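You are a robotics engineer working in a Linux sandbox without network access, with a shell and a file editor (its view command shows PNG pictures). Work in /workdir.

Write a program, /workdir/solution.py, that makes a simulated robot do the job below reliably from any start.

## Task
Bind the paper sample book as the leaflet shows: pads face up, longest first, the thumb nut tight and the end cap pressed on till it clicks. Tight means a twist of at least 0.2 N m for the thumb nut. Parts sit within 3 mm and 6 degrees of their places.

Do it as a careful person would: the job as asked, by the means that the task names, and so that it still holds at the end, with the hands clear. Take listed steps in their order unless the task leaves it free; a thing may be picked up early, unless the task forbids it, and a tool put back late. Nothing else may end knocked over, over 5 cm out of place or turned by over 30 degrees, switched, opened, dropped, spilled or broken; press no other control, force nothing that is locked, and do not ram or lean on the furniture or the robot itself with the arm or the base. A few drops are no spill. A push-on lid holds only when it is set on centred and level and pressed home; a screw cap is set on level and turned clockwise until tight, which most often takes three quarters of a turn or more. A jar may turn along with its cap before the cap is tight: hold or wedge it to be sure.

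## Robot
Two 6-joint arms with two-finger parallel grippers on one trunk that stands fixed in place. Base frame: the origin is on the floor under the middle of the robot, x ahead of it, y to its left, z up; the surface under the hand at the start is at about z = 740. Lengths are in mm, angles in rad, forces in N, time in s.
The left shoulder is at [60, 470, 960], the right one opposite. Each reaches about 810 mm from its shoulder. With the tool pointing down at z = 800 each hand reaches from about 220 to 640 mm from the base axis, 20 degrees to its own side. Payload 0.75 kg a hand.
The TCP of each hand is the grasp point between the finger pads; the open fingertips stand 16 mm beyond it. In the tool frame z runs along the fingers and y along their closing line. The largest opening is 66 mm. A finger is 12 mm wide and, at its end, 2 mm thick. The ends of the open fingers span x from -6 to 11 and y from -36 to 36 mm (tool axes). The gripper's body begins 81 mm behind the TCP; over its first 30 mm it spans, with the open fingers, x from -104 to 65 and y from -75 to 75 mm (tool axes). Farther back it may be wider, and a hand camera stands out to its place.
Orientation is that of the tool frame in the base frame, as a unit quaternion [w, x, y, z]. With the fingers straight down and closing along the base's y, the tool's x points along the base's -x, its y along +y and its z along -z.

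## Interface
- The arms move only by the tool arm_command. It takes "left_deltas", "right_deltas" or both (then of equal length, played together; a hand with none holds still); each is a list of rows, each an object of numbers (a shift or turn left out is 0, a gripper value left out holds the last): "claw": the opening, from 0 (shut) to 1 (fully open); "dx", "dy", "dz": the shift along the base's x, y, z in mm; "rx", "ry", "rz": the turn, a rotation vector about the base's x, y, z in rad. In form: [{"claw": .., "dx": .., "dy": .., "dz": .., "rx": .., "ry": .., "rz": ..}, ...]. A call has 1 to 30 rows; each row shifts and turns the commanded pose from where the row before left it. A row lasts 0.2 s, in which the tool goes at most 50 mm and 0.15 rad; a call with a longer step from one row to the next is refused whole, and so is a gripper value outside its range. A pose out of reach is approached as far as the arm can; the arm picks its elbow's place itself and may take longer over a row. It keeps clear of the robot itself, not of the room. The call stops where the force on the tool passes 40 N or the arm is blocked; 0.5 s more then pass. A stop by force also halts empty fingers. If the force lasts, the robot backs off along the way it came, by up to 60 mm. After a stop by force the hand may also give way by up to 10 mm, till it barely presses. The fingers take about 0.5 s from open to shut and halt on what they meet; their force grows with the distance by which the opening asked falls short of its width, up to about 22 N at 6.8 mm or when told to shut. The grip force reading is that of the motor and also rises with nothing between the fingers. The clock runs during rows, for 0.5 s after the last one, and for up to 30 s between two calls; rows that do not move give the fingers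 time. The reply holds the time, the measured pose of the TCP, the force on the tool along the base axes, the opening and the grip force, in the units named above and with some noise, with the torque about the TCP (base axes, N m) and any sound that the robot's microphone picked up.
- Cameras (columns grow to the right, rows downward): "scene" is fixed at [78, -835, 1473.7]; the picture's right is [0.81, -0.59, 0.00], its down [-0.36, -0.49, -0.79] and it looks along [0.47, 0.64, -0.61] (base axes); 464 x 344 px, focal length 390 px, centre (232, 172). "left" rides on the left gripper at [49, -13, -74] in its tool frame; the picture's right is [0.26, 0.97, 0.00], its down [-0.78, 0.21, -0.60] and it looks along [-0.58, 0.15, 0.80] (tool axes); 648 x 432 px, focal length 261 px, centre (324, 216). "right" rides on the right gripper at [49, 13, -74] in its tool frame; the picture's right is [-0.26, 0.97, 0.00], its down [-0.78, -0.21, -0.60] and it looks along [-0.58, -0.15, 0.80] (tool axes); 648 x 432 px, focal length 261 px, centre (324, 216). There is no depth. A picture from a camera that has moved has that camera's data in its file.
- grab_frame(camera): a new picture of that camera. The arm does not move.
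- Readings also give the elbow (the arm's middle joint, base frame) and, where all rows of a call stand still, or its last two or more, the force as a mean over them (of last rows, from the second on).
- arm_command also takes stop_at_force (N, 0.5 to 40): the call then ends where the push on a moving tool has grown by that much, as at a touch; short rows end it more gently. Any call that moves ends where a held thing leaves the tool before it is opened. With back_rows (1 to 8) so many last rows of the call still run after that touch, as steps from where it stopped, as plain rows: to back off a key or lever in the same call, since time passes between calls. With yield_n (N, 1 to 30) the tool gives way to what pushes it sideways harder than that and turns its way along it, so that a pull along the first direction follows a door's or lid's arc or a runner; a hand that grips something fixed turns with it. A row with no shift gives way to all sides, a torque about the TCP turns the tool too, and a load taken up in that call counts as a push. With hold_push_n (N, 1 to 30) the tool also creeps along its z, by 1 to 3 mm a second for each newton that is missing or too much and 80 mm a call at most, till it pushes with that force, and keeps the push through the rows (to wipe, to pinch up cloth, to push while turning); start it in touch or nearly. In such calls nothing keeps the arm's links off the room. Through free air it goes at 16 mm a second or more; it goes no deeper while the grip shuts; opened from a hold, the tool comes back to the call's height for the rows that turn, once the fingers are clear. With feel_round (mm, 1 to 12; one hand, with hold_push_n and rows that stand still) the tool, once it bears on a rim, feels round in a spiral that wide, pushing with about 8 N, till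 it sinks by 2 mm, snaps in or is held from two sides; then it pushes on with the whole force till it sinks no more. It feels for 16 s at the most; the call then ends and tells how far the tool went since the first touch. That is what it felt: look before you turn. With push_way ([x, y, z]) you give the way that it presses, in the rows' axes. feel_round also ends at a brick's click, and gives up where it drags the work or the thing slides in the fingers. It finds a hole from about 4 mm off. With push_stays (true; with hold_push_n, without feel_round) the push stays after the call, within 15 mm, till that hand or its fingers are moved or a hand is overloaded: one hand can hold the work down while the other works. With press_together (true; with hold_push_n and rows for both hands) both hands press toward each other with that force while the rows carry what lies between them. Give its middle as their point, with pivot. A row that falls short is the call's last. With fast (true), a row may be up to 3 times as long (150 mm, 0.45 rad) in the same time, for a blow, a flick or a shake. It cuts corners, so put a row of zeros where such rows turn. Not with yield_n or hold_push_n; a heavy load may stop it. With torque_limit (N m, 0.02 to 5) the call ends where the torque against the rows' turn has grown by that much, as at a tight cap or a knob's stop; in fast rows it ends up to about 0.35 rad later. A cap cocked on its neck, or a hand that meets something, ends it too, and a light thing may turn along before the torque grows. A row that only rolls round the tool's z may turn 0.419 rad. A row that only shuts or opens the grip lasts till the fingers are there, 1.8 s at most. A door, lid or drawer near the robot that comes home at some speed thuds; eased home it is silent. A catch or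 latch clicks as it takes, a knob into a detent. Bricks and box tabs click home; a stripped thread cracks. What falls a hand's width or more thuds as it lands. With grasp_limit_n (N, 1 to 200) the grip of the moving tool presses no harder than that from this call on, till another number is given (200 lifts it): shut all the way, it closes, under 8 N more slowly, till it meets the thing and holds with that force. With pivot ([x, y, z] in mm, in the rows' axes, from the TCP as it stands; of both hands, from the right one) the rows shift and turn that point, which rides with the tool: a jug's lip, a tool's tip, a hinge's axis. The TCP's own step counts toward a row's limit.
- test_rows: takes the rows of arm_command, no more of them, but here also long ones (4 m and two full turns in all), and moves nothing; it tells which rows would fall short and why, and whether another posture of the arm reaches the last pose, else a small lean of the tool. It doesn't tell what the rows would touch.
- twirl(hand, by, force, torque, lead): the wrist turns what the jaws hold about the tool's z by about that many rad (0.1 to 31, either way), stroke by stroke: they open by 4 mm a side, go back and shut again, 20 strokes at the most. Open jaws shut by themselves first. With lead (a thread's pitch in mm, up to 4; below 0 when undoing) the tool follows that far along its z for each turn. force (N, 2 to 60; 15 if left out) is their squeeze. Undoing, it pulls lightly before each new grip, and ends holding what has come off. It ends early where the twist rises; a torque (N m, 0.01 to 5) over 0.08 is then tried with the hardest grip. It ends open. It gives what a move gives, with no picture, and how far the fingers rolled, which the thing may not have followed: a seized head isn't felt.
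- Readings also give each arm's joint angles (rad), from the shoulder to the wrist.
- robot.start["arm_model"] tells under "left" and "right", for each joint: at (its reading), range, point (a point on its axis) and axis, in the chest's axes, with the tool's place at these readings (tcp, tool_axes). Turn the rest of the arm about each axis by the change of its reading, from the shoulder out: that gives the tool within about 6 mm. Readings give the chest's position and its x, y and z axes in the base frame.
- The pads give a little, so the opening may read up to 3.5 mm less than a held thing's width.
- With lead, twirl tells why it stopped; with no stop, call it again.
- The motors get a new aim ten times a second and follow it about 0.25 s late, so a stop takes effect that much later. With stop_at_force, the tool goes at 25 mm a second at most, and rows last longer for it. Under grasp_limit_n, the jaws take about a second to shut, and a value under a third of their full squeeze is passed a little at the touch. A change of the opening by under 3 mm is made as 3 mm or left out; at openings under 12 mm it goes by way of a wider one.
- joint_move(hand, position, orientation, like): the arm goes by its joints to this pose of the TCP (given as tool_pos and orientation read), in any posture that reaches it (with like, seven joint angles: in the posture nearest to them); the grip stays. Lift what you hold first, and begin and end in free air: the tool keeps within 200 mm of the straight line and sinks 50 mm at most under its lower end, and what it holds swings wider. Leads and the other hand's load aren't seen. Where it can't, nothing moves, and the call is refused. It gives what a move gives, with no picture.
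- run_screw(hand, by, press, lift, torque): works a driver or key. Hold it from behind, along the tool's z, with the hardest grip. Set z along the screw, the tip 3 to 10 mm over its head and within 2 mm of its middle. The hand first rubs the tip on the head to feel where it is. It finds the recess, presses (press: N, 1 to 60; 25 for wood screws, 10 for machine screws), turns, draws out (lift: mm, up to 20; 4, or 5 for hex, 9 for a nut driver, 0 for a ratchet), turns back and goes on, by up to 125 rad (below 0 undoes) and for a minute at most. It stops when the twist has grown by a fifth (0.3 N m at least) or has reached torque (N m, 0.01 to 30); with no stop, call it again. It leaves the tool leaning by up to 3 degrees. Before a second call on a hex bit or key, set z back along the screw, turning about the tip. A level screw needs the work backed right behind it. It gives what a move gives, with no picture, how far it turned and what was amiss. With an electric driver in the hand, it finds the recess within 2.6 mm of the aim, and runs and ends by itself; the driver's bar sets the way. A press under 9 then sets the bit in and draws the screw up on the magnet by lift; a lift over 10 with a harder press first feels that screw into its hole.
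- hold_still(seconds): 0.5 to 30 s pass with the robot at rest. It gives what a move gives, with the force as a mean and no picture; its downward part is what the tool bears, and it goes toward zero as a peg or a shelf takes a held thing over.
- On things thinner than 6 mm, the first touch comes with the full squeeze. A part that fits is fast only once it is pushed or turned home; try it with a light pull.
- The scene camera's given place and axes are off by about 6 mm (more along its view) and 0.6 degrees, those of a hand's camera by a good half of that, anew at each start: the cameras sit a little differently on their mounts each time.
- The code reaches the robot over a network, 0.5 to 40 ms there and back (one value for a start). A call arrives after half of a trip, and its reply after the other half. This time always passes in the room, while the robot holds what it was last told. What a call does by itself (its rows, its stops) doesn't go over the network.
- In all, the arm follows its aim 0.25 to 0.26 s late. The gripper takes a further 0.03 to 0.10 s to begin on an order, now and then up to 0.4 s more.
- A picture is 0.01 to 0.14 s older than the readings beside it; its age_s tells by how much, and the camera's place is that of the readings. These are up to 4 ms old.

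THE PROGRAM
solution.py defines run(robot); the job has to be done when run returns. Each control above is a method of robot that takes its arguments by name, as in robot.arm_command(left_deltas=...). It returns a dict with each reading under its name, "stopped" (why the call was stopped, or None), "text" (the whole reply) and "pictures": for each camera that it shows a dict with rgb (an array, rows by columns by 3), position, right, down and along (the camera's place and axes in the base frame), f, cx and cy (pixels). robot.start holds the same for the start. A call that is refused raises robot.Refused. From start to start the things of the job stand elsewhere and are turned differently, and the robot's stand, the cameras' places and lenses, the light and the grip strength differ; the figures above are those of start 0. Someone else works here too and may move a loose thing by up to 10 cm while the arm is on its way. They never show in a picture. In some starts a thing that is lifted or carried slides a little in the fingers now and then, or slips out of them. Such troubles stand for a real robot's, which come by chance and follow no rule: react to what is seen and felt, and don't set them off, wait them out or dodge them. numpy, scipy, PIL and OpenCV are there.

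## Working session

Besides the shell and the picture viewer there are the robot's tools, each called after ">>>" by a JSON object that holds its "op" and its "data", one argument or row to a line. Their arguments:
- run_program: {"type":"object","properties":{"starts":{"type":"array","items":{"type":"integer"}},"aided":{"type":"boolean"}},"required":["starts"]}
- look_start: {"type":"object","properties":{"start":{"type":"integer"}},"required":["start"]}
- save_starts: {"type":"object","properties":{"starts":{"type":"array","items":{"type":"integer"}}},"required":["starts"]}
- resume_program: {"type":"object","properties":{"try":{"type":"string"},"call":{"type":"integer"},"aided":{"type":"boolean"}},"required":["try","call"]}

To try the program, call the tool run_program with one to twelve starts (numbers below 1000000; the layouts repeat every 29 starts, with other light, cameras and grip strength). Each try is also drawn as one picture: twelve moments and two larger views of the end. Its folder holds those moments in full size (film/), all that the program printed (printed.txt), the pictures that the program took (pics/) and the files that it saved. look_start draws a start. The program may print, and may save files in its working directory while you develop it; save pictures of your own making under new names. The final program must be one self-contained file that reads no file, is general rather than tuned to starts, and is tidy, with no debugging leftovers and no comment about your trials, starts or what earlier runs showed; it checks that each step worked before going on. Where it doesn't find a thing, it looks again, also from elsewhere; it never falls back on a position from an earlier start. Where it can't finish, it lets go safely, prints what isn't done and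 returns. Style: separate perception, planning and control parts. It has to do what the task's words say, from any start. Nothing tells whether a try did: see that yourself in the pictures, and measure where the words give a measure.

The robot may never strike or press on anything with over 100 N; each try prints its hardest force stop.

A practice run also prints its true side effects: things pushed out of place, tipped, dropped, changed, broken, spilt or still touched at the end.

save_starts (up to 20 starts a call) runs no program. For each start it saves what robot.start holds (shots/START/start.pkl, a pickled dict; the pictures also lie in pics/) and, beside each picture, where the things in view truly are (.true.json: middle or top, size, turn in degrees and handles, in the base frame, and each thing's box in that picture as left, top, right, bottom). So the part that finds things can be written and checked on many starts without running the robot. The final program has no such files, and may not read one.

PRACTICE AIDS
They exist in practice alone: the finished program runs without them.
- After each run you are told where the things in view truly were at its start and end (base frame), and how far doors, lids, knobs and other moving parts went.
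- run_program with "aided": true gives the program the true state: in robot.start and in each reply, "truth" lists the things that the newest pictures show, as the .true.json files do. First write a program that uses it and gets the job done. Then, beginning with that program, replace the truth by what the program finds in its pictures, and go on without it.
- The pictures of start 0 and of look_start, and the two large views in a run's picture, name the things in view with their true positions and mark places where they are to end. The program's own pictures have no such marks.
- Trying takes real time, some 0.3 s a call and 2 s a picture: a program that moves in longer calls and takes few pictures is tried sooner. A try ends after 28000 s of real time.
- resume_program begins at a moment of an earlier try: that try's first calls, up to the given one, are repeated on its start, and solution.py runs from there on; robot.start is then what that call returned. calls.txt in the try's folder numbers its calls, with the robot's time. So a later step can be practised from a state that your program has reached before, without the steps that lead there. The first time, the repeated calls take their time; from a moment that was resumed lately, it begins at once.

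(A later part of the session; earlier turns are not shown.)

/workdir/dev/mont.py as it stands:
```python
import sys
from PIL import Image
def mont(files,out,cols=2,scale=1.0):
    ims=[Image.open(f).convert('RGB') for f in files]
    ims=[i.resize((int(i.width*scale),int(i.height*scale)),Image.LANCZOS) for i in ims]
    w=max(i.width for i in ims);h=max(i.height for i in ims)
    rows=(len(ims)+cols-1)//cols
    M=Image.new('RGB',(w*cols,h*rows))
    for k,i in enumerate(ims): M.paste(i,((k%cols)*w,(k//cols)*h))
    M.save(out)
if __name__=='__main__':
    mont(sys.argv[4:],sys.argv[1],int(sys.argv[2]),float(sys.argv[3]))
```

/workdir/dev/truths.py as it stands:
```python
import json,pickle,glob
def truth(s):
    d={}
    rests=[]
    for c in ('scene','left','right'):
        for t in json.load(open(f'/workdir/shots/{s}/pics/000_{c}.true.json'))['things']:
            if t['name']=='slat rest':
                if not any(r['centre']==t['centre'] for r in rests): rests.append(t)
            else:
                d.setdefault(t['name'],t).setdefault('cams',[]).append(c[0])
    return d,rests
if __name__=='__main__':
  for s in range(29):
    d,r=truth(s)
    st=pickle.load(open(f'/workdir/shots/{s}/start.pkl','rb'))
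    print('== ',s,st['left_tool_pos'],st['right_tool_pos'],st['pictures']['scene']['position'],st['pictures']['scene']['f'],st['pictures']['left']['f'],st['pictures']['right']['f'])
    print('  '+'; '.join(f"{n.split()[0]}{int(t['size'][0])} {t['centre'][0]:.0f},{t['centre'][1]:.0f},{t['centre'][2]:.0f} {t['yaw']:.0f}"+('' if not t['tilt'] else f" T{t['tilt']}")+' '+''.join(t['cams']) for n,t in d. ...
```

```bash
cd /workdir && cat dev/vis0.py dev/ba.py dev/a4.py dev/a6.py dev/e2.py
```

```text
import numpy as np, cv2
from scipy.spatial.transform import Rotation as Rot
def T_(R=np.eye(3),p=(0,0,0)):
    T=np.eye(4);T[:3,:3]=R;T[:3,3]=p;return T
def inv(T): return T_(T[:3,:3].T,-T[:3,:3].T@T[:3,3])
def rv(v): return cv2.Rodrigues(np.array(v,float))[0]
def logR(R): return Rot.from_matrix(R).as_rotvec()
def app(T,P): return P@T[:3,:3].T+T[:3,3]
def planar(x,y,z,yaw): return T_(rv([0,0,yaw]),[x,y,z])
def camT(p): return T_(Rot.from_matrix(np.c_[p['right'],p['down'],p['along']]).as_matrix(),p['position'])
class Pic:
    def __init__(s,p):
        s.rgb=p['rgb']; s.f=p['f']; s.c=np.array([p['cx']-.5,p['cy']-.5]); s.T=camT(p)
        s.img=cv2.GaussianBlur(p['rgb'].astype(np.float32),(0,0),0.6)
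        s.mask=np.zeros(s.rgb.shape[:2],np.uint8)
    def proj(s,P): return s.f*P[...,:2]/np.maximum(P[...,2:],1)+s.c
    def sample(s,uv,img=None):
        uv=uv.astype(np.float32)
        return cv2.remap(s.img if img is None else img,uv[...,0],uv[...,1],cv2.INTER_LINEAR,borderMode=cv2.BORDER_REPLICATE)
def box_feats(L,W,H,eye,pic_f,holes=(),hd=7,step=3.):
    # top face at z=0; returns P,T,outward,kind, id
    P=[];Tn=[];O=[];K=[];I=[]
    for k,(n,half,ln) in enumerate((((1,0,0),L/2,W),((-1,0,0),L/2,W),((0,1,0),W/2,L),((0,-1,0),W/2,L))):
        n=np.array(n,float);t=np.cross([0,0,1],n)
        m=max(6,int(ln/step));u=(np.arange(m)+.5)/m*(ln-4)-(ln-4)/2
        top=n*half+u[:,None]*t
        side=(eye@n-half)
        d=np.linalg.norm(top-eye,axis=1)
        wpx=H*side/d*pic_f/d
        if side>0:
            P.append(top-[0,0,H]);Tn.append(np.tile(t,(m,1)));O.append(np.tile([0,0,-1.],(m,1)));K.append(np.full(m,1));I.append(np.full(m,k))
            ok=wpx>3.5
            P.append(top[ok]);Tn.append(np.tile(t,(ok.sum(),1)));O.append(np.tile(n,(ok.sum(),1)));K.append(np.full(ok.sum(),2));I.append(np.full(ok.sum(),k))
        else:
            P.append(top);Tn.append(np.tile(t,(m,1)));O.append(np.tile(n,(m,1)));K.append(np.full(m,0));I.append(np.full(m,k))
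    for j,x in enumerate(holes):
        a=np.arange(20)*np.pi/10; r=np.c_[np.cos(a),np.sin(a),0*a]
        P.append(r*hd/2+[x,0,0]);Tn.append(np.cross([0,0,1],r));O.append(-r);K.append(np.full(20,3));I.append(np.full(20,4+j))
    return [np.concatenate(a) for a in(P,Tn,O,K,I)]
def measure(pic,T,F,rng):
    P,Tn,O,K,I=F
    Pc=app(T,P);u=pic.proj(Pc);t=pic.proj(app(T,P+.2*Tn))-u;t/=np.linalg.norm(t,axis=1)[:,None]
    n=np.c_[t[:,1],-t[:,0]];n*=np.sign(((pic.proj(app(T,P+.2*O))-u)*n).sum(1))[:,None]
    s=np.arange(-rng-1.5,rng+1.51,.5)
    g=u[:,None]+s[None,:,None]*n[:,None]
    w=np.where(K==3,.5,1.5)[:,None,None]
    prof=sum(pic.sample(g+k*w*t[:,None]) for k in(-1,0,1))/3
    d=prof[:,2:]-prof[:,:-2]; s=s[1:-1]
    mag=np.linalg.norm(d,axis=2)
    dark=-d.sum(2)/3**.5
    mag=np.where((K>=2)[:,None],np.maximum(dark,0),mag)
    pk=(mag[:,1:-1]>=mag[:,:-2])&(mag[:,1:-1]>mag[:,2:])
    sc=np.where(pk,np.minimum(mag[:,1:-1],25)*np.exp(-.5*(s[1:-1]/rng)**2),0)
    j=sc.argmax(1)+1;i=np.arange(len(j))
    a,b,c=mag[i,j-1],mag[i,j],mag[i,j+1]
    off=s[j]+.5*.5*(a-c)/np.minimum(a-2*b+c,-1e-6)
    H,W=pic.mask.shape
    ok=(sc.max(1)>3)&(u[:,0]>4)&(u[:,0]<W-5)&(u[:,1]>4)&(u[:,1]<H-5)&(Pc[:,2]>10)
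    ok&=pic.sample(u[:,None],pic.mask)[:,0]==0
    return u,n,off,ok,b
def jac(pic,T,P,n):
    Pc=app(T,P);z=Pc[:,2]
    g=np.c_[n[:,0],n[:,1],-(n*Pc[:,:2]).sum(1)/z]*(pic.f/z)[:,None]@T[:3,:3]
    return np.c_[g,np.cross(P,g)]
def fit(pic,T,feats,rngs=(12,8,5,3,2,2),prior=None):
    for rng in rngs:
        F=feats(inv(T)[:3,3]);u,n,off,ok,b=measure(pic,T,F,rng)
        tgt=((u*n).sum(1)+off)[ok];P=F[0][ok];nn=n[ok]
        for it in range(6):
            r=tgt-(pic.proj(app(T,P))*nn).sum(1)
            sc=max(.3,rng/4*.7**it); w=1/(1+(r/sc)**2)
            Jm=jac(pic,T,P,nn)
            A=Jm.T@(Jm*w[:,None])+np.diag([1e-3]*3+[30]*3)
            dx=np.linalg.solve(A,Jm.T@(w*r))
            T=T@T_(rv(dx[3:]),dx[:3])
    return T,dict(P=P,n=nn,tgt=tgt,r=r,w=w,K=F[3][ok],I=F[4][ok],A=A,u=u[ok],O=F[2][ok],N=len(ok))
def draw(pic,infos,out,scale=3):
    im=cv2.resize(pic.rgb,None,fx=scale,fy=scale,interpolation=cv2.INTER_CUBIC)[:,:,::-1].copy()
    for f in infos:
        for u,n,r,w in zip(f['u'],f['n'],f['r'],f['w']):
            cv2.circle(im,tuple(np.round((u+.5)*scale-.5).astype(int)),2,(0,255,0) if w>.4 else (0,0,255),-1)
    cv2.imwrite(out,im)
import pickle,numpy as np
from kin0 import *
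from vis0 import *
from scipy.optimize import least_squares
import scipy.sparse as sp
np.set_printoptions(linewidth=220,suppress=True,precision=2)
DIM=dict(h1=14.,h2=42.,hd=6.6,th=7.,W=48.,bh=8.,bL=190.,bW=70.,k1=0.,f=0.)
def feats(name,Ln,eye,f,D):
    if 'stand' in name: 
        return box_feats(D['bL'],D['bW'],D['bh'],eye,f)
    F=box_feats(Ln,D['W'],D['th'],eye,f,(-Ln/2+D['h1'],-Ln/2+D['h2']),D['hd'])
    ok=F[4]!=0
    return [a[ok] for a in F]
def fingermask(pic):
    g=cv2.GaussianBlur(pic.rgb,(0,0),1.5).max(2)
    H,W=g.shape
    m=np.zeros((H,W),np.uint8)
    if pic.cam=='right':
        cv2.fillPoly(m,[np.array([[-50,280],[238,160],[258,195],[210,440],[-50,440]]),np.array([[405,115],[660,125],[660,440],[560,440],[405,160]])],1)
    else:
        cv2.fillPoly(m,[np.array([[-50,280],[238,160],[258,195],[210,440],[-50,440]])*[-1,1]+[648,0],np.array([[405,115],[660,125],[660,440],[560,440],[405,160]])*[-1,1]+[648,0]],1)
    return cv2.dilate(m,np.ones((15,15),np.uint8))
def objT(o,D): return planar(o['x'][0],o['x'][1],(740+D['bh']) if 'stand' in o['name'] else 752+D['th'],o['x'][2])
def scene_meas(pic,C,objs,D,rng):
    out=[]
    for k,o in enumerate(objs):
        T=inv(C)@objT(o,D)
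        if T[2,3]<20 or np.linalg.norm(T[:3,3])>420: continue
        eye=inv(T)[:3,3]
        if eye[2]/np.linalg.norm(eye)<.4: continue
        F=feats(o['name'],o['L'],eye,pic.f,D);u,n,off,ok,b=measure(pic,T,F,rng)
        if ok.sum()<10: continue
        out.append(dict(k=k,P=F[0][ok],n=n[ok],tgt=((u*n).sum(1)+off)[ok],u=u[ok],K=F[3][ok],I=F[4][ok],O=F[2][ok]))
    return out
def cam_fit(pic,C,objs,D,rngs=(16,12,8,5,3,2)):
    for rng in rngs:
        M=scene_meas(pic,C,objs,D,rng)
        if not M: return C,[],None
        P=np.concatenate([app(objT(objs[m['k']],D),m['P']) for m in M]);n=np.concatenate([m['n'] for m in M]);tgt=np.concatenate([m['tgt'] for m in M])
        c=C[:3,3].copy();T=inv(C)@T_(p=c);P=P-c
        for it in range(6):
            r=tgt-(pic.proj(app(T,P))*n).sum(1);sc=max(.3,rng/3*.7**it);w=1/(1+(r/sc)**2)
            Jm=jac(pic,T,P,n);A=Jm.T@(Jm*w[:,None])+np.diag([rng*rng*.02]*3+[30]*3)
            dx=np.linalg.solve(A,Jm.T@(w*r));T=T@T_(rv(dx[3:]),dx[:3])
        C=inv(T@T_(p=-c))
    i=0
    for m in M:
        m['r']=r[i:i+len(m['P'])];m['w']=w[i:i+len(m['P'])];i+=len(m['P'])
    return C,M,A
def load(path,upto=9999):
    L=pickle.load(open(path,'rb'))
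    tr={}
    for e in L[:upto]:
        for t in e[2].get('truth',[]): tr.setdefault(t['name'],t)
    objs=[dict(name=n,L=t['size'][0],x=np.array([t['centre'][0],t['centre'][1],np.radians(t['yaw'])])) for n,t in tr.items() if 'pad' in n or 'stand' in n]
    for o in objs: o['x0']=o['x'].copy()
    views=[];last=None
    for i,(n,kw,r,cmd) in enumerate(L[:upto]):
        if 'time_s' in r: last=r
        if n=='grab_frame' and kw['camera']!='scene':
            h=kw['camera'];pic=Pic(r['pictures'][h]);pic.cam=h;pic.mask=fingermask(pic)
            views.append(dict(i=i,h=h,pic=pic,read=last,cmd=cmd[h]))
    return L,objs,views
def bundle(views,objs,D,free=('h1','h2','hd','th','W'),iters=3,rng=2):
    for it in range(iters):
        nv=len(views);no=len(objs);N=6*nv+3*no+len(free)
        for v in views: v['M']=scene_meas(v['pic'],v['C'],objs,D,rng)
        for inner in range(3):
            A=np.zeros((N,N));b=np.zeros(N);rs=[]
            for j,v in enumerate(views):
                pic=v['pic']
                for m in v['M']:
                    o=objs[m['k']];To=objT(o,D);T=inv(v['C'])@To
                    if inner==0: m['P0']=m['P'].copy();m['D0']=dict(D)
                    dP={k:np.zeros_like(m['P']) for k in D}
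                    I,K,O=m['I'],m['K'],m['O']
                    if 'stand' in o['name']:
                        dP['bh'][K!=1,2]=1;dP['bL'][I==0,0]=.5;dP['bL'][I==1,0]=-.5;dP['bW'][I==2,1]=.5;dP['bW'][I==3,1]=-.5
                        P=m['P0']+sum(dP[k]*(D[k]-m['D0'][k]) for k in D)-[0,0,D['bh']-m['D0']['bh']]
                    else:
                        dP['h1'][I==4,0]=1;dP['h2'][I==5,0]=1;dP['hd'][K==3]=-O[K==3]/2;dP['th'][K!=1,2]=1;dP['W'][I==2,1]=.5;dP['W'][I==3,1]=-.5
                        P=m['P0']+sum(dP[k]*(D[k]-m['D0'][k]) for k in D)-[0,0,D['th']-m['D0']['th']]
                    m['P']=P
                    u=pic.proj(app(T,P));un=(u-pic.c)/pic.f;dk=((u-pic.c)*m['n']).sum(1)*(un**2).sum(1);df=(un*m['n']).sum(1)
                    r=m['tgt']-(u*m['n']).sum(1)-D['k1']*dk-D['f']*df;w=1/(1+(r/.3)**2);m['r']=r;m['w']=w;rs.append(r)
                    Jo=jac(pic,T,P,m['n']);g=Jo[:,:3]@To[:3,:3].T
                    Pw=app(To,P)-v['C'][:3,3]
                    Jm=np.c_[-g,-np.cross(Pw,g),g[:,:2],Jo[:,5],np.array([dk if k=='k1' else df if k=='f' else (Jo[:,:3]*dP[k]).sum(1) for k in free]).reshape(len(free),len(P)).T]
                    idx=np.r_[6*j+np.arange(6),6*nv+3*m['k']+np.arange(3),6*nv+3*no+np.arange(len(free))].astype(int)
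                    A[np.ix_(idx,idx)]+=Jm.T@(Jm*w[:,None])/.09;b[idx]+=Jm.T@(w*r)/.09
            for k,o in enumerate(objs):
                idx=6*nv+3*k+np.arange(3);W=np.array([1/.09,1/.09,1/.005**2]);A[idx,idx]+=W;b[idx]+=W*(o['x0']-o['x'])
            A+=np.eye(N)*1e-3
            dx=np.linalg.solve(A,b)
            for j,v in enumerate(views):
                v['C']=T_(rv(dx[6*j+3:6*j+6])@v['C'][:3,:3],v['C'][:3,3]+dx[6*j:6*j+3]);v['A']=A[6*j:6*j+6,6*j:6*j+6]
            for k,o in enumerate(objs): o['x']+=dx[6*nv+3*k:6*nv+3*k+3]
            for k,d in zip(free,dx[6*nv+3*no:]): D[k]+=d
        rs=np.concatenate(rs);print('mad',np.median(abs(rs)).round(3),{k:round(float(x),3) for k,x in D.items()})
import sys
from ba import *
run=sys.argv[1]
L,objs,views=load(f'/workdir/runs/{run}/log.pkl')
views=[v for v in views if v['read'][v['h']+'_tool_pos'][2]<1000]
D=dict(DIM);rng=np.random.default_rng(0)
Eprev={'left':np.eye(4),'right':np.eye(4)}
for v in views:
    C0=v['pic'].T;best=(-1,)
    for k in range(25):
        E=Eprev[v['h']] if k%2==0 else np.eye(4)
        C=T_(rv(rng.normal(0,.03 if k else 0,3))@E[:3,:3]@C0[:3,:3],C0[:3,3]+E[:3,3])
        C,M,A=cam_fit(v['pic'],C,objs,D,(20,14,9,5,3,2))
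        if not M: continue
        w=np.concatenate([m['w'] for m in M]);sc=(w>.2).sum()
        if np.linalg.norm(C[:3,3]-C0[:3,3])>35: continue
        if sc>best[0]: best=(sc,C,sc/len(w))
        if best[2]>.6 and k>=1: break
    if best[0]<0: v['q']=0;continue
    v['C']=best[1];v['q']=best[2]
    if v['q']>.5: Eprev[v['h']]=T_(v['C'][:3,:3]@C0[:3,:3].T,v['C'][:3,3]-C0[:3,3])
views=[v for v in views if v['q']>.35]
bundle(views,objs,D,free=('h1','h2','hd','th','W','bh','bL','bW'),iters=4)
D2=dict(D)
out=[]
for v in views:
    C0=v['pic'].T;C=v['C'];w=np.concatenate([m['w'] for m in v['M']])
    print(v['i'],v['h'],round(v['q'],2),(w>.3).sum(),len(w),'cam',C[:3,3]-C0[:3,3],np.degrees(logR(C[:3,:3]@C0[:3,:3].T)),np.array(v['read'][v['h']+'_joint angles'])[J])
    out.append(dict(i=v['i'],h=v['h'],C=C,C0=C0,A=v['A'],read={k:x for k,x in v['read'].items() if k not in('pictures','truth')},cmd=v['cmd'],good=(w>.3).mean(),n=(w>.3).sum()))
for o in objs: print(o['name'],o['x']-o['x0'])
pickle.dump((out,{k:x for k,x in L[0][2].items() if k!='pictures'},objs),open(f'/workdir/dev/cal_{run}.pkl','wb'))
bundle(views,objs,D,free=('h1','h2','hd','th','W','bh','bL','bW','k1','f'),iters=2)
from a5 import *
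def fkx(K,q,dl,tilt):
    T=np.eye(4)
    for i in range(6):
        Ri=rv(K.A[i]*(q[i]-K.q0[i]))
        T=T@T_(p=dl[i]+K.P[i])@T_(rv(tilt[i]))@T_(Ri)@T_(p=-K.P[i])
    return T@T_(K.R,K.t)
def fit2(K,M,V,terms,show=False):
    tg=[grav(K,v['q']) for v in V]
    dirs=[K.P[2]-K.P[1],K.P[3]-K.P[2],K.t-K.P[4]];dirs=[d/np.linalg.norm(d) for d in dirs]
    def errs(x):
        out=[]
        dl=x[18:36].reshape(6,3).copy();tl=x[36:54].reshape(6,3)
        dl[2]+=dirs[0]*x[54];dl[3]+=dirs[1]*x[55]
        for v,t in zip(V,tg):
            C=fkx(K,v['q']+x[6:12]+x[12:18]*t+x[56:62]*v['tau'],dl,tl)@M@T_(rv(x[3:6]),x[:3])
            out.append(np.r_[v['C'][:3,3]-C[:3,3],logR(v['C'][:3,:3]@C[:3,:3].T)])
        return np.array(out)
    e=1e-6
    sig=np.r_[[5]*3,[.02]*3,[.1]*6,[.01 if 'g' in terms else e]*6,[5 if 'b' in terms else e]*3,[3 if 'd' in terms else e]*15,[.01 if 'B' in terms else e]*3,[.01 if 'a' in terms else e]*15,[5 if 'l' in terms else e]*2,[.003 if 't' in terms else e]*6]
    fr=sig>e*2
    def full(y): x=np.zeros(62);x[fr]=y;return x
    r=least_squares(lambda y:np.r_[np.concatenate([v['W']@e for v,e in zip(V,errs(full(y)))]),y/sig[fr]],np.zeros(fr.sum()),x_scale=sig[fr],loss='cauchy',f_scale=2)
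    x=full(r.x);E=errs(x)
    print(terms,'cost',round(r.cost),'mad',np.median(abs(E[:,:3]),0),np.degrees(np.median(abs(E[:,3:]),0)),'mount',x[:3],np.degrees(x[3:6]),'b',x[6:12]*1000,'g',x[12:18]*1000,'base',x[18:21],x[36:39]*1000,'len',x[54:56],'t',x[56:]*1000)
    if 'd' in terms: print('     d',x[18:36])
    if 'a' in terms: print('     a',x[36:54]*1000)
    if show:
        for v,e in zip(V,E): print(v['i'],v['n'],e[:3],np.degrees(e[3:]),v['q'],np.linalg.norm(v['W']@e).round(1))
for run in ('006_start0','006_start5'):
    for h in('left','right'):
        K,M,V=prep(run,h);print(run,h)
        for terms in ('l','b','B','bB','lb','lbB','lbg','lbt','lbBda'): fit2(K,M,V,terms,terms=='lbB' and h=='right')
def run(robot):
    x=X(robot); rng=np.random.default_rng(1)
    tr={t['name'].split()[0]:t for t in robot.start['truth']}
    for h in('left','right'): x.cmd[h]=(x.cmd[h][0],DOWN.copy())
    K={h:Kin(robot.start,h) for h in('left','right')}
    def goq(h,q1,claw=None):
        k=K[h];q0=k.ik(*x.cmd[h],np.array(x.last[h+'_joint angles'])[J]);p0,R0=k.fk(q0);p1,R1=k.fk(q1)
        n=int(max(2,np.linalg.norm(p1-p0)/35,np.abs(q1-q0).sum()/0.13*.8))+1
        rows=[]
        for i in range(1,n+1):
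            p,R=k.fk(q0+(q1-q0)*i/n);p=p0+(p1-p0)*i/n
            rows+=x.rows(h,p,R,45,claw)
        for i in range(0,len(rows),30): r=x.call('arm_command',**{h+'_deltas':rows[i:i+30]})
        x.show(h,r)
    sh={'left':np.array([60,470,960.]),'right':np.array([60,-470,960.])}
    sc=np.array(tr['sample']['centre'])
    for h,names in(('right',['yellow','orange','cream','sample','yellow']),('left',['green','white','purple','green','cover'])):
        k=K[h];qs=[]
        while len(qs)<30:
            c=np.array(tr[names[len(qs)%5]]['centre']);yaw=rng.uniform(-170,170)
            R=Rot.from_rotvec(np.r_[rng.normal(0,.25,2),0]).as_matrix()@pose(yaw)
            p=c+np.r_[rng.normal(0,25,2),0]-R[:,0]*20;p[2]=rng.uniform(850,930)
            if np.linalg.norm(p[:2]-sc[:2])<230: p[2]=max(p[2],915)
            w=p-200*R[:,2]
            if np.linalg.norm(w-sh[h])>590 or p[0]>600 or R[2,2]>-.8: continue
            q=np.array(robot.start[h+'_joint angles'])[J]
            p0,R0=k.fk(q)
            for s in np.linspace(0,1,20):
                q=k.ik(p0+(p-p0)*s,Rot.from_rotvec(Rot.from_matrix(R@pose(yaw).T).as_rotvec()*s).as_matrix()@pose(yaw*s),q)
            if (q<k.rng[:,0]+.1).any() or (q>k.rng[:,1]-.1).any(): continue
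            qs.append(q)
        qs.sort(key=lambda q:q[5]);qs=qs[0::2]+qs[1::2][::-1]
        home=k.ik(*x.cmd[h],np.array(x.last[h+'_joint angles'])[J])
        for q in qs:
            p0=x.cmd[h][0];p1,R1=k.fk(q)
            if np.linalg.norm(p1[:2]-p0[:2])>60 and p0[2]<900: x.go(h,[p0[0]-20,p0[1],920],x.cmd[h][1])
            if p1[2]<900:
                qq=k.ik(np.array([p1[0]-20,p1[1],920]),R1,q);goq(h,qq)
            goq(h,q);x.grab(h)
        p0=x.cmd[h][0];x.go(h,[p0[0]-30,p0[1],940],x.cmd[h][1])
        s=1 if h=='left' else -1
        goq(h,home)
        x.go(h,[380,s*420,1050],pose(0,30));x.go(h,[430,s*450,1100],pose(0,80))
        for c in(1,.73,.4,.2,0):
            x.go(h,*x.cmd[h],claw=c,extra=3);x.grab(h)
        x.go(h,[300,s*420,1000],pose(0,0),claw=1)
    x.save()
```

View /workdir/start0/pics/000_scene.png

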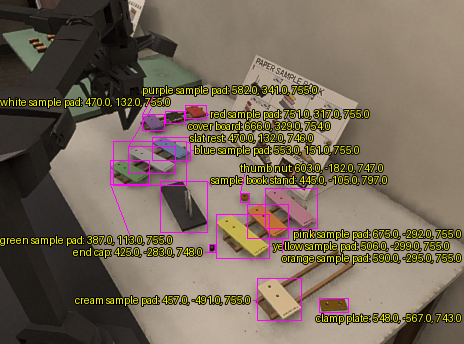

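```bash
cd /workdir && ls v runs/004_start0/pics runs/006_start0/pics | head -150; python3 dev/truths.py | head -70; cat shots/0/pics/000_scene.true.json | head -80
```

```text
runs/004_start0/pics:
000_left.json
000_left.png
000_right.json
000_right.png
000_scene.json
000_scene.png
002_right.json
002_right.png
004_right.json
004_right.png
006_right.json
006_right.png
009_right.json
009_right.png
011_right.json
011_right.png
013_right.json
013_right.png
015_right.json
015_right.png
017_right.json
017_right.png
020_right.json
020_right.png
022_right.json
022_right.png
024_right.json
024_right.png
027_right.json
027_right.png
029_right.json
029_right.png
031_right.json
031_right.png
033_right.json
033_right.png
037_right.json
037_right.png

runs/006_start0/pics:
000_left.json
000_left.png
000_right.json
000_right.png
000_scene.json
000_scene.png
004_right.json
004_right.png
007_right.json
007_right.png
010_right.json
010_right.png
014_right.json
014_right.png
016_right.json
016_right.png
019_right.json
019_right.png
021_right.json
021_right.png
024_right.json
024_right.png
026_right.json
026_right.png
028_right.json
028_right.png
031_right.json
031_right.png
035_right.json
035_right.png
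037_right.json
037_right.png
039_right.json
039_right.png
043_right.json
043_right.png
045_right.json
045_right.png
048_right.json
048_right.png
050_right.json
050_right.png
052_right.json
052_right.png
056_right.json
056_right.png
060_right.json
060_right.png
062_right.json
062_right.png
065_right.json
065_right.png
067_right.json
067_right.png
070_right.json
070_right.png
072_right.json
072_right.png
075_right.json
075_right.png
078_right.json
078_right.png
080_right.json
080_right.png
083_right.json
083_right.png
092_right.json
092_right.png
094_right.json
094_right.png
096_right.json
096_right.png
098_right.json
098_right.png
101_right.json
101_right.png
106_left.json
106_left.png
109_left.json
109_left.png
113_left.json
113_left.png
115_left.json
115_left.png
117_left.json
117_left.png
120_left.json
120_left.png
123_left.json
123_left.png
127_left.json
127_left.png
129_left.json
129_left.png
133_left.json
133_left.png
135_left.json
135_left.png
137_left.json
137_left.png
141_left.json
141_left.png
144_left.json
144_left.png
148_left.json
148_left.png
152_left.json
152_left.png
156_left.json
==  0 [338.9, 102.5, 1004.1] [291.8, -201.1, 1123.6] [  78.  -835.  1473.7] 390.1 260.9 260.9
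  sample190 445,-105,797 80 slr; white168 470,132,755 -74 slr; pink157 675,-292,755 -92 slr; yellow146 506,-299,755 -86 slr; blue135 553,151,755 -79 slr; green124 387,113,755 -74 slr; orange113 590,-295,755 -92 slr; purple102 582,341,755 -96 slr; cream91 457,-491,755 -93 slr; red80 751,317,755 -95 slr; cover70 666,329,754 -95 slr; clamp56 548,-567,743 -32 slr; thumb26 603,-182,747 75 slr; end15 425,-283,748 -155 slr
==  1 [345.4, 77.1, 1003.6] [355.3, -220.8, 1061.9] [   71.9 -1068.5  1793.3] 472.6 260.9 260.9
  sample190 456,-201,797 174 slr; white168 521,17,755 -79 slr; pink157 662,-407,755 -94 slr; yellow146 492,-407,755 -88 slr; blue135 605,28,755 -84 slr; green124 437,5,755 -79 slr; orange113 577,-407,755 -94 slr; purple102 388,202,755 -74 slr; cream91 458,-584,755 -111 slr; red80 553,243,755 -73 slr; cover70 470,223,754 -73 slr; clamp56 386,-427,743 -142 slr; thumb26 645,172,747 82 slr; end15 624,-121,748 103 slr
==  2 [287.4, 37.2, 1066.6] [349.3, -229.8, 1034.7] [ 250.9  690.8 1610.7] 375.4 260.9 260.9
  sample190 467,-72,797 4 slr; white168 518,105,755 -105 slr; pink157 670,-286,755 -82 slr; yellow146 504,-321,755 -76 slr; blue135 599,78,755 -110 slr; green124 437,132,755 -105 slr; orange113 587,-303,755 -82 slr; purple102 421,320,755 -58 slr; cream91 415,-487,755 -98 slr; red80 569,405,755 -57 slr; cover70 495,362,754 -57 slr; clamp56 662,-504,743 -97 slr; thumb26 585,-204,747 29 slr; end15 598,-156,748 -93 slr
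==  3 [269.0, 108.4, 1082.1] [322.0, -147.7, 1005.2] [ 261.5  732.2 1602.5] 338.8 260.9 260.9
  sample190 565,-16,797 -178 slr; white168 471,169,755 -69 slr; pink157 657,-236,755 -107 slr; yellow146 492,-199,755 -101 slr; blue135 552,195,755 -74 slr; green124 390,142,755 -69 slr; orange113 574,-217,755 -107 slr; purple102 420,453,755 -117 slr; cream91 553,-411,755 -85 slr; red80 569,371,755 -116 slr; cover70 494,412,754 -116 slr; clamp56 334,-486,743 75 slr; thumb26 328,5,747 41 slr; end15 576,49,748 -115 slr
==  4 [290.0, -5.6, 1002.9] [305.8, -373.3, 1136.7] [ 172.  -963.3 1412.6] 367.4 260.9 260.9
  sample190 434,-246,797 173 slr; white168 473,44,755 -116 slr; pink157 671,-423,755 -93 slr; yellow146 501,-426,755 -87 slr; blue135 548,3,755 -121 slr; green124 399,85,755 -116 slr; orange113 586,-425,755 -93 slr; purple102 391,224,755 -89 slr; cream91 449,-597,755 -105 slr; red80 561,220,755 -88 slr; cover70 476,222,754 -88 slr; clamp56 323,-481,743 -46 slr; thumb26 623,-147,747 -17 slr
==  5 [340.7, 96.5, 1004.5] [267.2, -114.0, 1085.0] [ 111.1 -651.6 1672.3] 442.3 260.9 260.9
  sample190 420,-56,797 18 slr; white168 572,114,755 -91 slr; pink157 660,-265,755 -102 slr; yellow146 492,-241,755 -96 slr; blue135 657,108,755 -96 slr; green124 488,120,755 -91 slr; orange113 576,-253,755 -102 slr; purple102 486,259,755 -88 slr; cream91 602,-459,755 -97 slr; red80 656,259,755 -87 slr; cover70 571,259,754 -87 slr; clamp56 768,-468,755 30 slr; thumb26 393,55,747 -43 slr; end15 661,-66,748 -118 slr
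==  6 [260.4, 128.3, 1077.8] [315.4, -160.6, 1074.5] [ 295.4  605.7 1663.3] 372.1 260.9 260.9
  sample190 562,43,797 1 slr; white168 595,197,755 -85 slr; pink157 609,-182,755 -80 slr; yellow146 444,-223,755 -74 slr; blue135 680,201,755 -90 slr; green124 510,193,755 -85 slr; orange113 526,-203,755 -80 slr; purple102 483,398,755 -102 slr; cream91 515,-444,755 -73 slr; red80 647,356,755 -101 slr; cover70 565,377,754 -101 slr; clamp56 634,-442,750 -163 T30 slr; thumb26 456,-44,747 -64 slr; end15 395,8,748 -32 slr
==  7 [288.5, 29.5, 1047.0] [389.0, -357.6, 1098.9] [ -402.3 -1073.9  2172.6] 472.6 260.9 260.9
  sample190 483,-128,797 -92 slr; white168 544,98,755 -73 slr; pink157 583,-330,755 -99 slr; yellow146 413,-317,755 -93 slr; blue135 627,118,755 -78 slr; green124 462,78,755 -73 slr; orange113 498,-323,755 -99 slr; purple102 367,282,755 -98 slr; cream91 452,-482,755 -94 slr; red80 534,251,755 -97 slr; cover70 451,267,754 -97 slr; clamp56 553,-638,743 160 slr; thumb26 595,-183,747 69 slr
==  8 [286.8, 44.6, 1042.7] [290.5, -203.5, 1113.4] [ 178.  -915.6 1425. ] 406.0 260.9 260.9
  sample190 385,-135,797 135 slr; white168 555,50,755 -85 slr; pink157 674,-346,755 -95 slr; yellow146 504,-342,755 -89 slr; blue135 640,53,755 -90 slr; green124 470,47,755 -85 slr; orange113 589,-344,755 -95 slr; purple102 447,210,755 -93 slr; cream91 561,-525,755 -111 slr; red80 617,196,755 -92 slr; cover70 532,203,754 -92 slr; clamp56 349,-327,743 -31 slr; thumb26 626,-119,747 -23 slr; end15 631,-196,748 -51 slr
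==  9 [271.0, 104.6, 1073.6] [315.9, -159.9, 1043.4] [ 183.2 -829.3 1421.4] 361.2 260.9 260.9
  sample190 439,-43,797 162 slr; white168 590,162,755 -87 slr; pink157 552,-212,755 -68 slr; yellow146 398,-286,755 -62 slr; blue135 675,162,755 -92 slr; green124 505,161,755 -87 slr; orange113 475,-249,755 -68 slr; purple102 447,341,755 -74 slr; cream91 421,-447,755 -98 slr; red80 612,382,755 -73 slr; cover70 530,362,754 -73 slr; clamp56 667,-145,743 69 slr; thumb26 600,-44,747 24 slr; end15 595,23,748 -102 slr
==  10 [351.3, 40.8, 1003.4] [356.8, -278.7, 1051.4] [ -114.5 -1183.1  1567.8] 472.6 260.9 260.9
  sample190 350,-144,797 -96 slr; white168 476,30,755 -96 slr; pink157 604,-354,755 -99 slr; yellow146 435,-338,755 -93 slr; blue135 560,17,755 -101 slr; green124 392,44,755 -96 slr; orange113 519,-346,755 -99 slr; purple102 526,204,755 -93 slr; cream91 490,-540,755 -112 slr; red80 695,191,755 -92 slr; cover70 610,198,754 -92 slr; clamp56 572,-175,743 -113 slr; thumb26 628,-86,747 166 slr
==  11 [336.0, 112.3, 1004.9] [356.7, -218.4, 1052.0] [-119.9  594.  1920.3] 472.6 260.9 260.9
  sample190 415,-20,797 168 slr; white168 547,178,755 -93 slr; pink157 646,-266,755 -102 slr; yellow146 478,-241,755 -96 slr; blue135 631,169,755 -98 slr; green124 462,188,755 -93 slr; orange113 562,-254,755 -102 slr; purple102 447,340,755 -79 slr; cream91 546,-412,755 -89 slr; red80 615,367,755 -78 slr; cover70 531,353,754 -78 slr; clamp56 328,-237,743 -148 slr; thumb26 611,-89,747 -153 slr; end15 631,-36,748 134 slr
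==  12 [286.9, 45.3, 1065.8] [321.3, -267.9, 1097.3] [  31.7 -855.7 1428.1] 472.6 260.9 260.9
  sample190 393,-106,797 147 slr; white168 460,87,755 -77 slr; pink157 619,-344,755 -111 slr; yellow146 457,-294,755 -105 slr; blue135 544,102,755 -82 slr; green124 377,73,755 -77 slr; orange113 538,-319,755 -111 slr; purple102 500,268,755 -62 slr; cream91 598,-549,755 -76 slr; red80 654,342,755 -61 slr; cover70 577,305,754 -61 slr; clamp56 779,-485,753 -9 T13 slr; thumb26 675,-130,747 -30 slr; end15 350,-446,748 140 slr
==  13 [347.2, 66.8, 1003.7] [352.1, -227.0, 1085.5] [ 187.8 -983.  1437.7] 361.8 260.9 260.9
  sample190 513,-78,797 -9 slr; white168 482,90,755 -91 slr; pink157 599,-334,755 -89 slr; yellow146 430,-348,755 -83 slr; blue135 567,85,755 -96 slr; green124 398,96,755 -91 slr; orange113 515,-341,755 -89 slr; purple102 555,264,755 -92 slr; cream91 446,-595,755 -76 slr; red80 724,253,755 -91 slr; cover70 640,258,754 -91 slr; clamp56 609,-524,755 138 slr; thumb26 692,-185,747 65 slr; end15 524,-469,748 61 slr
==  14 [337.3, 107.7, 1028.2] [285.7, -209.3, 1130.1] [ 236.9 -888.7 1526.4] 352.4 260.9 260.9
  sample190 526,-144,797 4 slr; white168 547,119,755 -78 slr; pink157 674,-276,755 -92 slr; yellow146 504,-283,755 -86 slr; blue135 631,133,755 -83 slr; green124 463,105,755 -78 slr; orange113 589,-280,755 -92 slr; purple102 537,280,755 -84 slr; cream91 525,-557,755 -58 slr; red80 707,293,755 -83 slr; cover70 622,286,754 -83 slr; clamp56 304,-330,743 28 slr; thumb26 555,-40,747 8 slr; end15 362,-110,748 -139 slr
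==  15 [354.0, 12.4, 1003.0] [395.9, -341.7, 1075.0] [ 221.4 -909.  1425.8] 365.4 260.9 260.9
  sample190 373,-104,797 15 slr; white168 518,82,755 -109 slr; pink157 633,-339,755 -93 slr; yellow146 463,-341,755 -87 slr; blue135 597,50,755 -114 slr; green124 440,115,755 -109 slr; orange113 548,-340,755 -93 slr; purple102 527,322,755 -112 slr; cream91 498,-521,755 -101 slr; red80 681,252,755 -111 slr; cover70 604,287,754 -111 slr; clamp56 346,-499,743 -13 slr; thumb26 676,-220,747 -158 slr; end15 402,-193,748 -79 slr
==  16 [349.4, 60.0, 1026.7] [369.4, -370.1, 1086.1] [  26.6 -914.6 1476.9] 429.4 260.9 260.9
  sample190 459,-233,797 -162 slr; white168 508,-61,755 -84 slr; pink157 615,-406,755 -93 slr; yellow146 445,-409,755 -87 slr; blue135 593,-56,755 -89 slr; green124 423,-65,755 -84 slr; orange113 530,-407,755 -93 slr; purple102 485,200,755 -85 slr; cream91 546,-615,755 -71 slr; red80 654,209,755 -84 slr; cover70 569,205,754 -84 slr; clamp56 443,-669,743 23 slr; thumb26 427,68,747 69 slr; end15 364,-436,748 77 slr
==  17 [354.3, 3.4, 1002.4] [336.5, -248.7, 1111.5] [  131.9 -1048.5  1795.9] 472.6 260.9 260.9
  sample190 572,-164,797 -6 slr; white168 502,45,755 -84 slr; pink157 672,-395,755 -94 slr; yellow146 502,-395,755 -88 slr; blue135 586,50,755 -89 slr; green124 417,40,755 -84 slr; orange113 587,-395,755 -94 slr; purple102 411,212,755 -88 slr; cream91 571,-551,755 -89 slr; red80 581,212,755 -87 slr; cover70 496,212,754 -87 slr; clamp56 329,-308,743 178 slr; thumb26 445,-121,747 174 slr; end15 367,-443,748 -78 slr
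==  18 [332.4, 122.8, 1040.4] [323.2, -144.4, 1004.0] [ 172.9  476.8 1710.7] 383.4 260.9 260.9
  sample190 497,-19,797 -84 slr; white168 574,196,755 -92 slr; pink157 670,-244,755 -87 slr; yellow146 501,-264,755 -81 slr; blue135 659,189,755 -97 slr; green124 490,203,755 -92 slr; orange113 585,-254,755 -87 slr; purple102 478,401,755 -86 slr; cream91 455,-437,755 -95 slr; red80 648,406,755 -85 slr; cover70 563,403,754 -85 slr; clamp56 658,-400,750 -137 T14 slr; thumb26 295,-62,747 73 slr; end15 579,-71,748 113 slr
==  19 [337.0, 108.3, 1004.0] [374.1, -186.5, 1005.5] [ 205.6 -889.  1425.8] 358.5 260.9 260.9
  sample190 414,-15,797 -101 slr; white168 587,185,755 -87 slr; pink157 568,-269,755 -91 slr; yellow146 398,-276,755 -85 slr; blue135 672,185,755 -92 slr; green124 502,185,755 -87 slr; orange113 483,-273,755 -91 slr; cream91 495,-506,755 -59 slr; red80 699,356,755 -100 slr; cover70 616,374,754 -100 slr; clamp56 561,-101,743 -87 slr; thumb26 528,66,747 -52 slr
==  20 [285.1, 56.9, 1061.6] [359.5, -214.3, 1065.6] [ 174.1  416.2 1663.8] 403.1 260.9 260.9
  sample190 464,-125,797 -22 slr; white168 471,83,755 -92 slr; pink157 652,-304,755 -98 slr; yellow146 483,-292,755 -92 slr; blue135 555,76,755 -97 slr; green124 386,91,755 -92 slr; orange113 568,-298,755 -98 slr; purple102 475,257,755 -81 slr; cream91 471,-497,755 -111 slr; red80 644,278,755 -80 slr; cover70 559,268,754 -80 slr; clamp56 544,-471,750 89 T14 slr; thumb26 604,-84,747 -20 slr; end15 341,-318,748 -82 slr
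==  21 [345.3, 76.1, 1035.2] [311.1, -169.2, 1108.6] [ 289.6 -772.1 1485.8] 338.2 260.9 260.9
  sample190 515,-53,797 -93 slr; white168 565,158,755 -90 slr; pink157 575,-284,755 -93 slr; yellow146 405,-287,755 -87 slr; blue135 650,153,755 -95 slr; green124 480,162,755 -90 slr; orange113 490,-285,755 -93 slr; purple102 466,345,755 -101 slr; cream91 427,-431,755 -99 slr; red80 631,306,755 -100 slr; cover70 548,326,754 -100 slr; clamp56 703,-319,743 7 slr; thumb26 605,-46,747 95 slr; end15 443,-142,748 -159 slr
==  22 [289.9, 18.2, 1071.4] [360.6, -390.0, 1134.0] [  242.3 -1013.4  1512.2] 383.4 260.9 260.9
  sample190 395,-235,797 165 slr; white168 501,23,755 -102 slr; pink157 654,-405,755 -95 slr; yellow146 484,-403,755 -89 slr; blue135 582,0,755 -107 slr; green124 419,45,755 -102 slr; orange113 569,-404,755 -95 slr; purple102 462,237,755 -78 slr; cream91 611,-555,755 -93 slr; red80 629,266,755 -77 slr; cover70 546,251,754 -77 slr; clamp56 656,-642,743 154 slr; thumb26 654,-149,747 -70 slr; end15 396,-319,748 -36 slr
==  23 [286.9, 43.1, 1073.4] [340.9, -242.7, 1079.4] [-4.0000e-01 -1.1343e+03  1.6600e+03] 472.6 260.9 260.9
  sample190 426,-155,797 48 slr; white168 534,75,755 -98 slr; pink157 663,-376,755 -97 slr; yellow146 494,-367,755 -91 slr; blue135 617,59,755 -103 slr; green124 450,92,755 -98 slr; orange113 578,-372,755 -97 slr; purple102 505,243,755 -90 slr; cream91 407,-542,755 -84 slr; red80 675,237,755 -89 slr; cover70 590,240,754 -89 slr; clamp56 599,-246,743 144 slr; thumb26 699,-257,747 20 slr
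==  24 [324.5, 141.7, 1005.3] [298.0, -191.7, 1118.5] [  99.9 -844.  1443. ] 392.8 260.9 260.9
  sample190 622,-47,797 73 slr; white168 587,173,755 -80 slr; pink157 602,-279,755 -104 slr; yellow146 434,-249,755 -98 slr; blue135 671,184,755 -85 slr; green124 502,162,755 -80 slr; orange113 518,-264,755 -104 slr; purple102 455,366,755 -63 slr; cream91 406,-461,755 -92 slr; red80 609,439,755 -62 slr; cover70 532,403,754 -62 slr; clamp56 674,-486,743 -18 slr; thumb26 506,-84,747 -6 slr; end15 383,-49,748 -12 slr
==  25 [354.0, 15.3, 1002.3] [293.9, -338.7, 1107.6] [-302.3 -909.6 1855.9] 472.6 260.9 260.9
  sample190 417,-205,797 115 slr; white168 471,2,755 -85 slr; pink157 592,-434,755 -100 slr; yellow146 424,-415,755 -94 slr; blue135 556,5,755 -90 slr; green124 386,0,755 -85 slr; orange113 508,-425,755 -100 slr; purple102 451,250,755 -90 slr; cream91 493,-562,755 -94 slr; red80 620,245,755 -89 slr; cover70 536,248,754 -89 slr; clamp56 625,-679,743 -52 slr; thumb26 647,-207,747 117 slr
==  26 [336.6, 109.7, 1003.6] [291.0, -201.5, 1110.9] [  33.1 -771.9 1425.1] 426.7 260.9 260.9
  sample190 454,-70,797 -89 slr; white168 553,147,755 -75 slr; pink157 645,-273,755 -79 slr; yellow146 481,-318,755 -73 slr; blue135 636,165,755 -80 slr; green124 470,129,755 -75 slr; orange113 563,-296,755 -79 slr; purple102 517,317,755 -82 slr; cream91 484,-458,755 -91 slr; red80 686,335,755 -81 slr; cover70 601,326,754 -81 slr; clamp56 367,-392,743 -40 slr; thumb26 546,-145,747 -155 slr; end15 558,-97,748 -137 slr
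==  27 [288.0, 32.6, 1055.9] [333.9, -252.4, 1074.0] [ 276.4 -794.  1667.2] 307.5 260.9 260.9
  sample190 552,-150,797 75 slr; white168 577,76,755 -63 slr; pink157 610,-368,755 -96 slr; yellow146 440,-362,755 -90 slr; blue135 655,110,755 -68 slr; green124 499,42,755 -63 slr; orange113 525,-365,755 -96 slr; purple102 516,243,755 -69 slr; cream91 401,-571,755 -92 slr; red80 676,300,755 -68 slr; cover70 596,272,754 -68 slr; clamp56 551,-586,753 -159 T28 slr; thumb26 408,-119,747 39 slr; end15 441,-247,748 -26 slr
==  28 [289.9, 12.1, 1046.2] [467.4, -373.6, 1031.4] [  92.   445.8 1626.1] 345.2 260.9 260.9
  sample190 439,-171,797 170 slr; white168 502,59,755 -108 slr; pink157 676,-358,755 -101 slr; yellow146 508,-338,755 -95 slr; blue135 582,28,755 -113 slr; green124 423,89,755 -108 slr; orange113 592,-348,755 -101 slr; purple102 385,295,755 -107 slr; cream91 393,-507,755 -104 slr; red80 546,239,755 -106 slr; cover70 465,267,754 -106 slr; clamp56 321,-334,743 91 slr; thumb26 581,-128,747 -96 slr; end15 416,-88,748 98 slr
{"time_s": 0.0, "things": [{"name": "sample book stand", "centre": [445.0, -105.0, 797.0], "size": [190.0, 70.0, 114.0], "yaw": 80.0, "tilt": 0, "foot_top_z": [740.0, 854.0], "box": [160, 181, 207, 232]}, {"name": "white sample pad", "centre": [470.0, 132.0, 755.0], "size": [168.0, 48.0, 7.0], "yaw": -74.0, "tilt": 0, "foot_top_z": [752.0, 759.0], "box": [128, 146, 175, 173]}, {"name": "pink sample pad", "centre": [675.0, -292.0, 755.0], "size": [157.0, 48.0, 7.0], "yaw": -92.0, "tilt": 0, "foot_top_z": [752.0, 759.0], "box": [265, 188, 317, 228]}, {"name": "yellow sample pad", "centre": [506.0, -299.0, 755.0], "size": [146.0, 48.0, 7.0], "yaw": -86.0, "tilt": 0, "foot_top_z": [752.0, 759.0], "box": [216, 214, 269, 258]}, {"name": "blue sample pad", "centre":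 [553.0, 151.0, 755.0], "size": [135.0, 48.0, 7.0], "yaw": -79.0, "tilt": 0, "foot_top_z": [752.0, 759.0], "box": [152, 137, 190, 160]}, {"name": "green sample pad", "centre": [387.0, 113.0, 755.0], "size": [124.0, 48.0, 7.0], "yaw": -74.0, "tilt": 0, "foot_top_z": [752.0, 759.0], "box": [110, 160, 149, 184]}, {"name": "orange sample pad", "centre": [590.0, -295.0, 755.0], "size": [113.0, 48.0, 7.0], "yaw": -92.0, "tilt": 0, "foot_top_z": [752.0, 759.0], "box": [247, 204, 288, 238]}, {"name": "purple sample pad", "centre": [582.0, 341.0, 755.0], "size": [102.0, 48.0, 7.0], "yaw": -96.0, "tilt": 0, "foot_top_z": [752.0, 759.0], "box": [142, 114, 164, 130]}, {"name": "cream sample pad", "centre": [457.0, -491.0, 755.0], "size": [91.0, 48.0, 7.0], "yaw": -93.0, "tilt": 0, "foot_top_z": [752.0, 759.0], "box": [257, 278, 301, 320]}, {"name": "red sample pad", "centre": [751.0, 317.0, 755.0], "size": [80.0, 48.0, 7.0], "yaw": -95.0, "tilt": 0, "foot_top_z": [752.0, 759.0], "box": [185, 105, 206, 118]}, {"name": "cover board", "centre": [666.0, 329.0, 754.0], "size": [70.0, 48.0, 5.0], "yaw": -95.0, "tilt": 0, "foot_top_z": [752.0, 757.0], "box": [165, 111, 184, 123]}, {"name": "clamp plate", "centre": [548.0, -567.0, 743.0], "size": [56.0, 26.0, 6.0], "yaw": -32.0, "tilt": 0, "foot_top_z": [740.0, 746.0], "box": [319, 298, 348, 312]}, {"name": "thumb nut", "centre": [603.0, -182.0, 747.0], "size": [26.0, 26.0, 14.0], "yaw": 75.0, "tilt": 0, "foot_top_z": [740.0, 754.0], "box": [240, 193, 249, 202]}, {"name": "end cap", "centre": [425.0, -283.0, 748.0], "size": [15.0, 15.0, 16.0], "yaw": -155.0, "tilt": 0, "foot_top_z": [740.0, 756.0], "box": [209, 244, 215, 252]}, {"name": "slat rest", "centre": [470.0, 132.0, 746.0], "size": [56.0, 250.0, 12.0], "yaw": -77.0, "tilt": 0, "foot_top_z":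 [740.0, 752.0], "box": [113, 141, 186, 185]}]}
```

```bash
cd /workdir && P=runs/004_start0/pics && python3 dev/mont.py v/m1.png 3 1 $P/002_right.png $P/004_right.png $P/006_right.png $P/009_right.png $P/011_right.png $P/013_right.png $P/015_right.png $P/017_right.png $P/020_right.png && python3 dev/mont.py v/m2.png 3 1 $P/022_right.png $P/024_right.png $P/027_right.png $P/029_right.png $P/031_right.png $P/033_right.png $P/037_right.png $P/000_left.png $P/000_right.png
```

```text
(no output)
```

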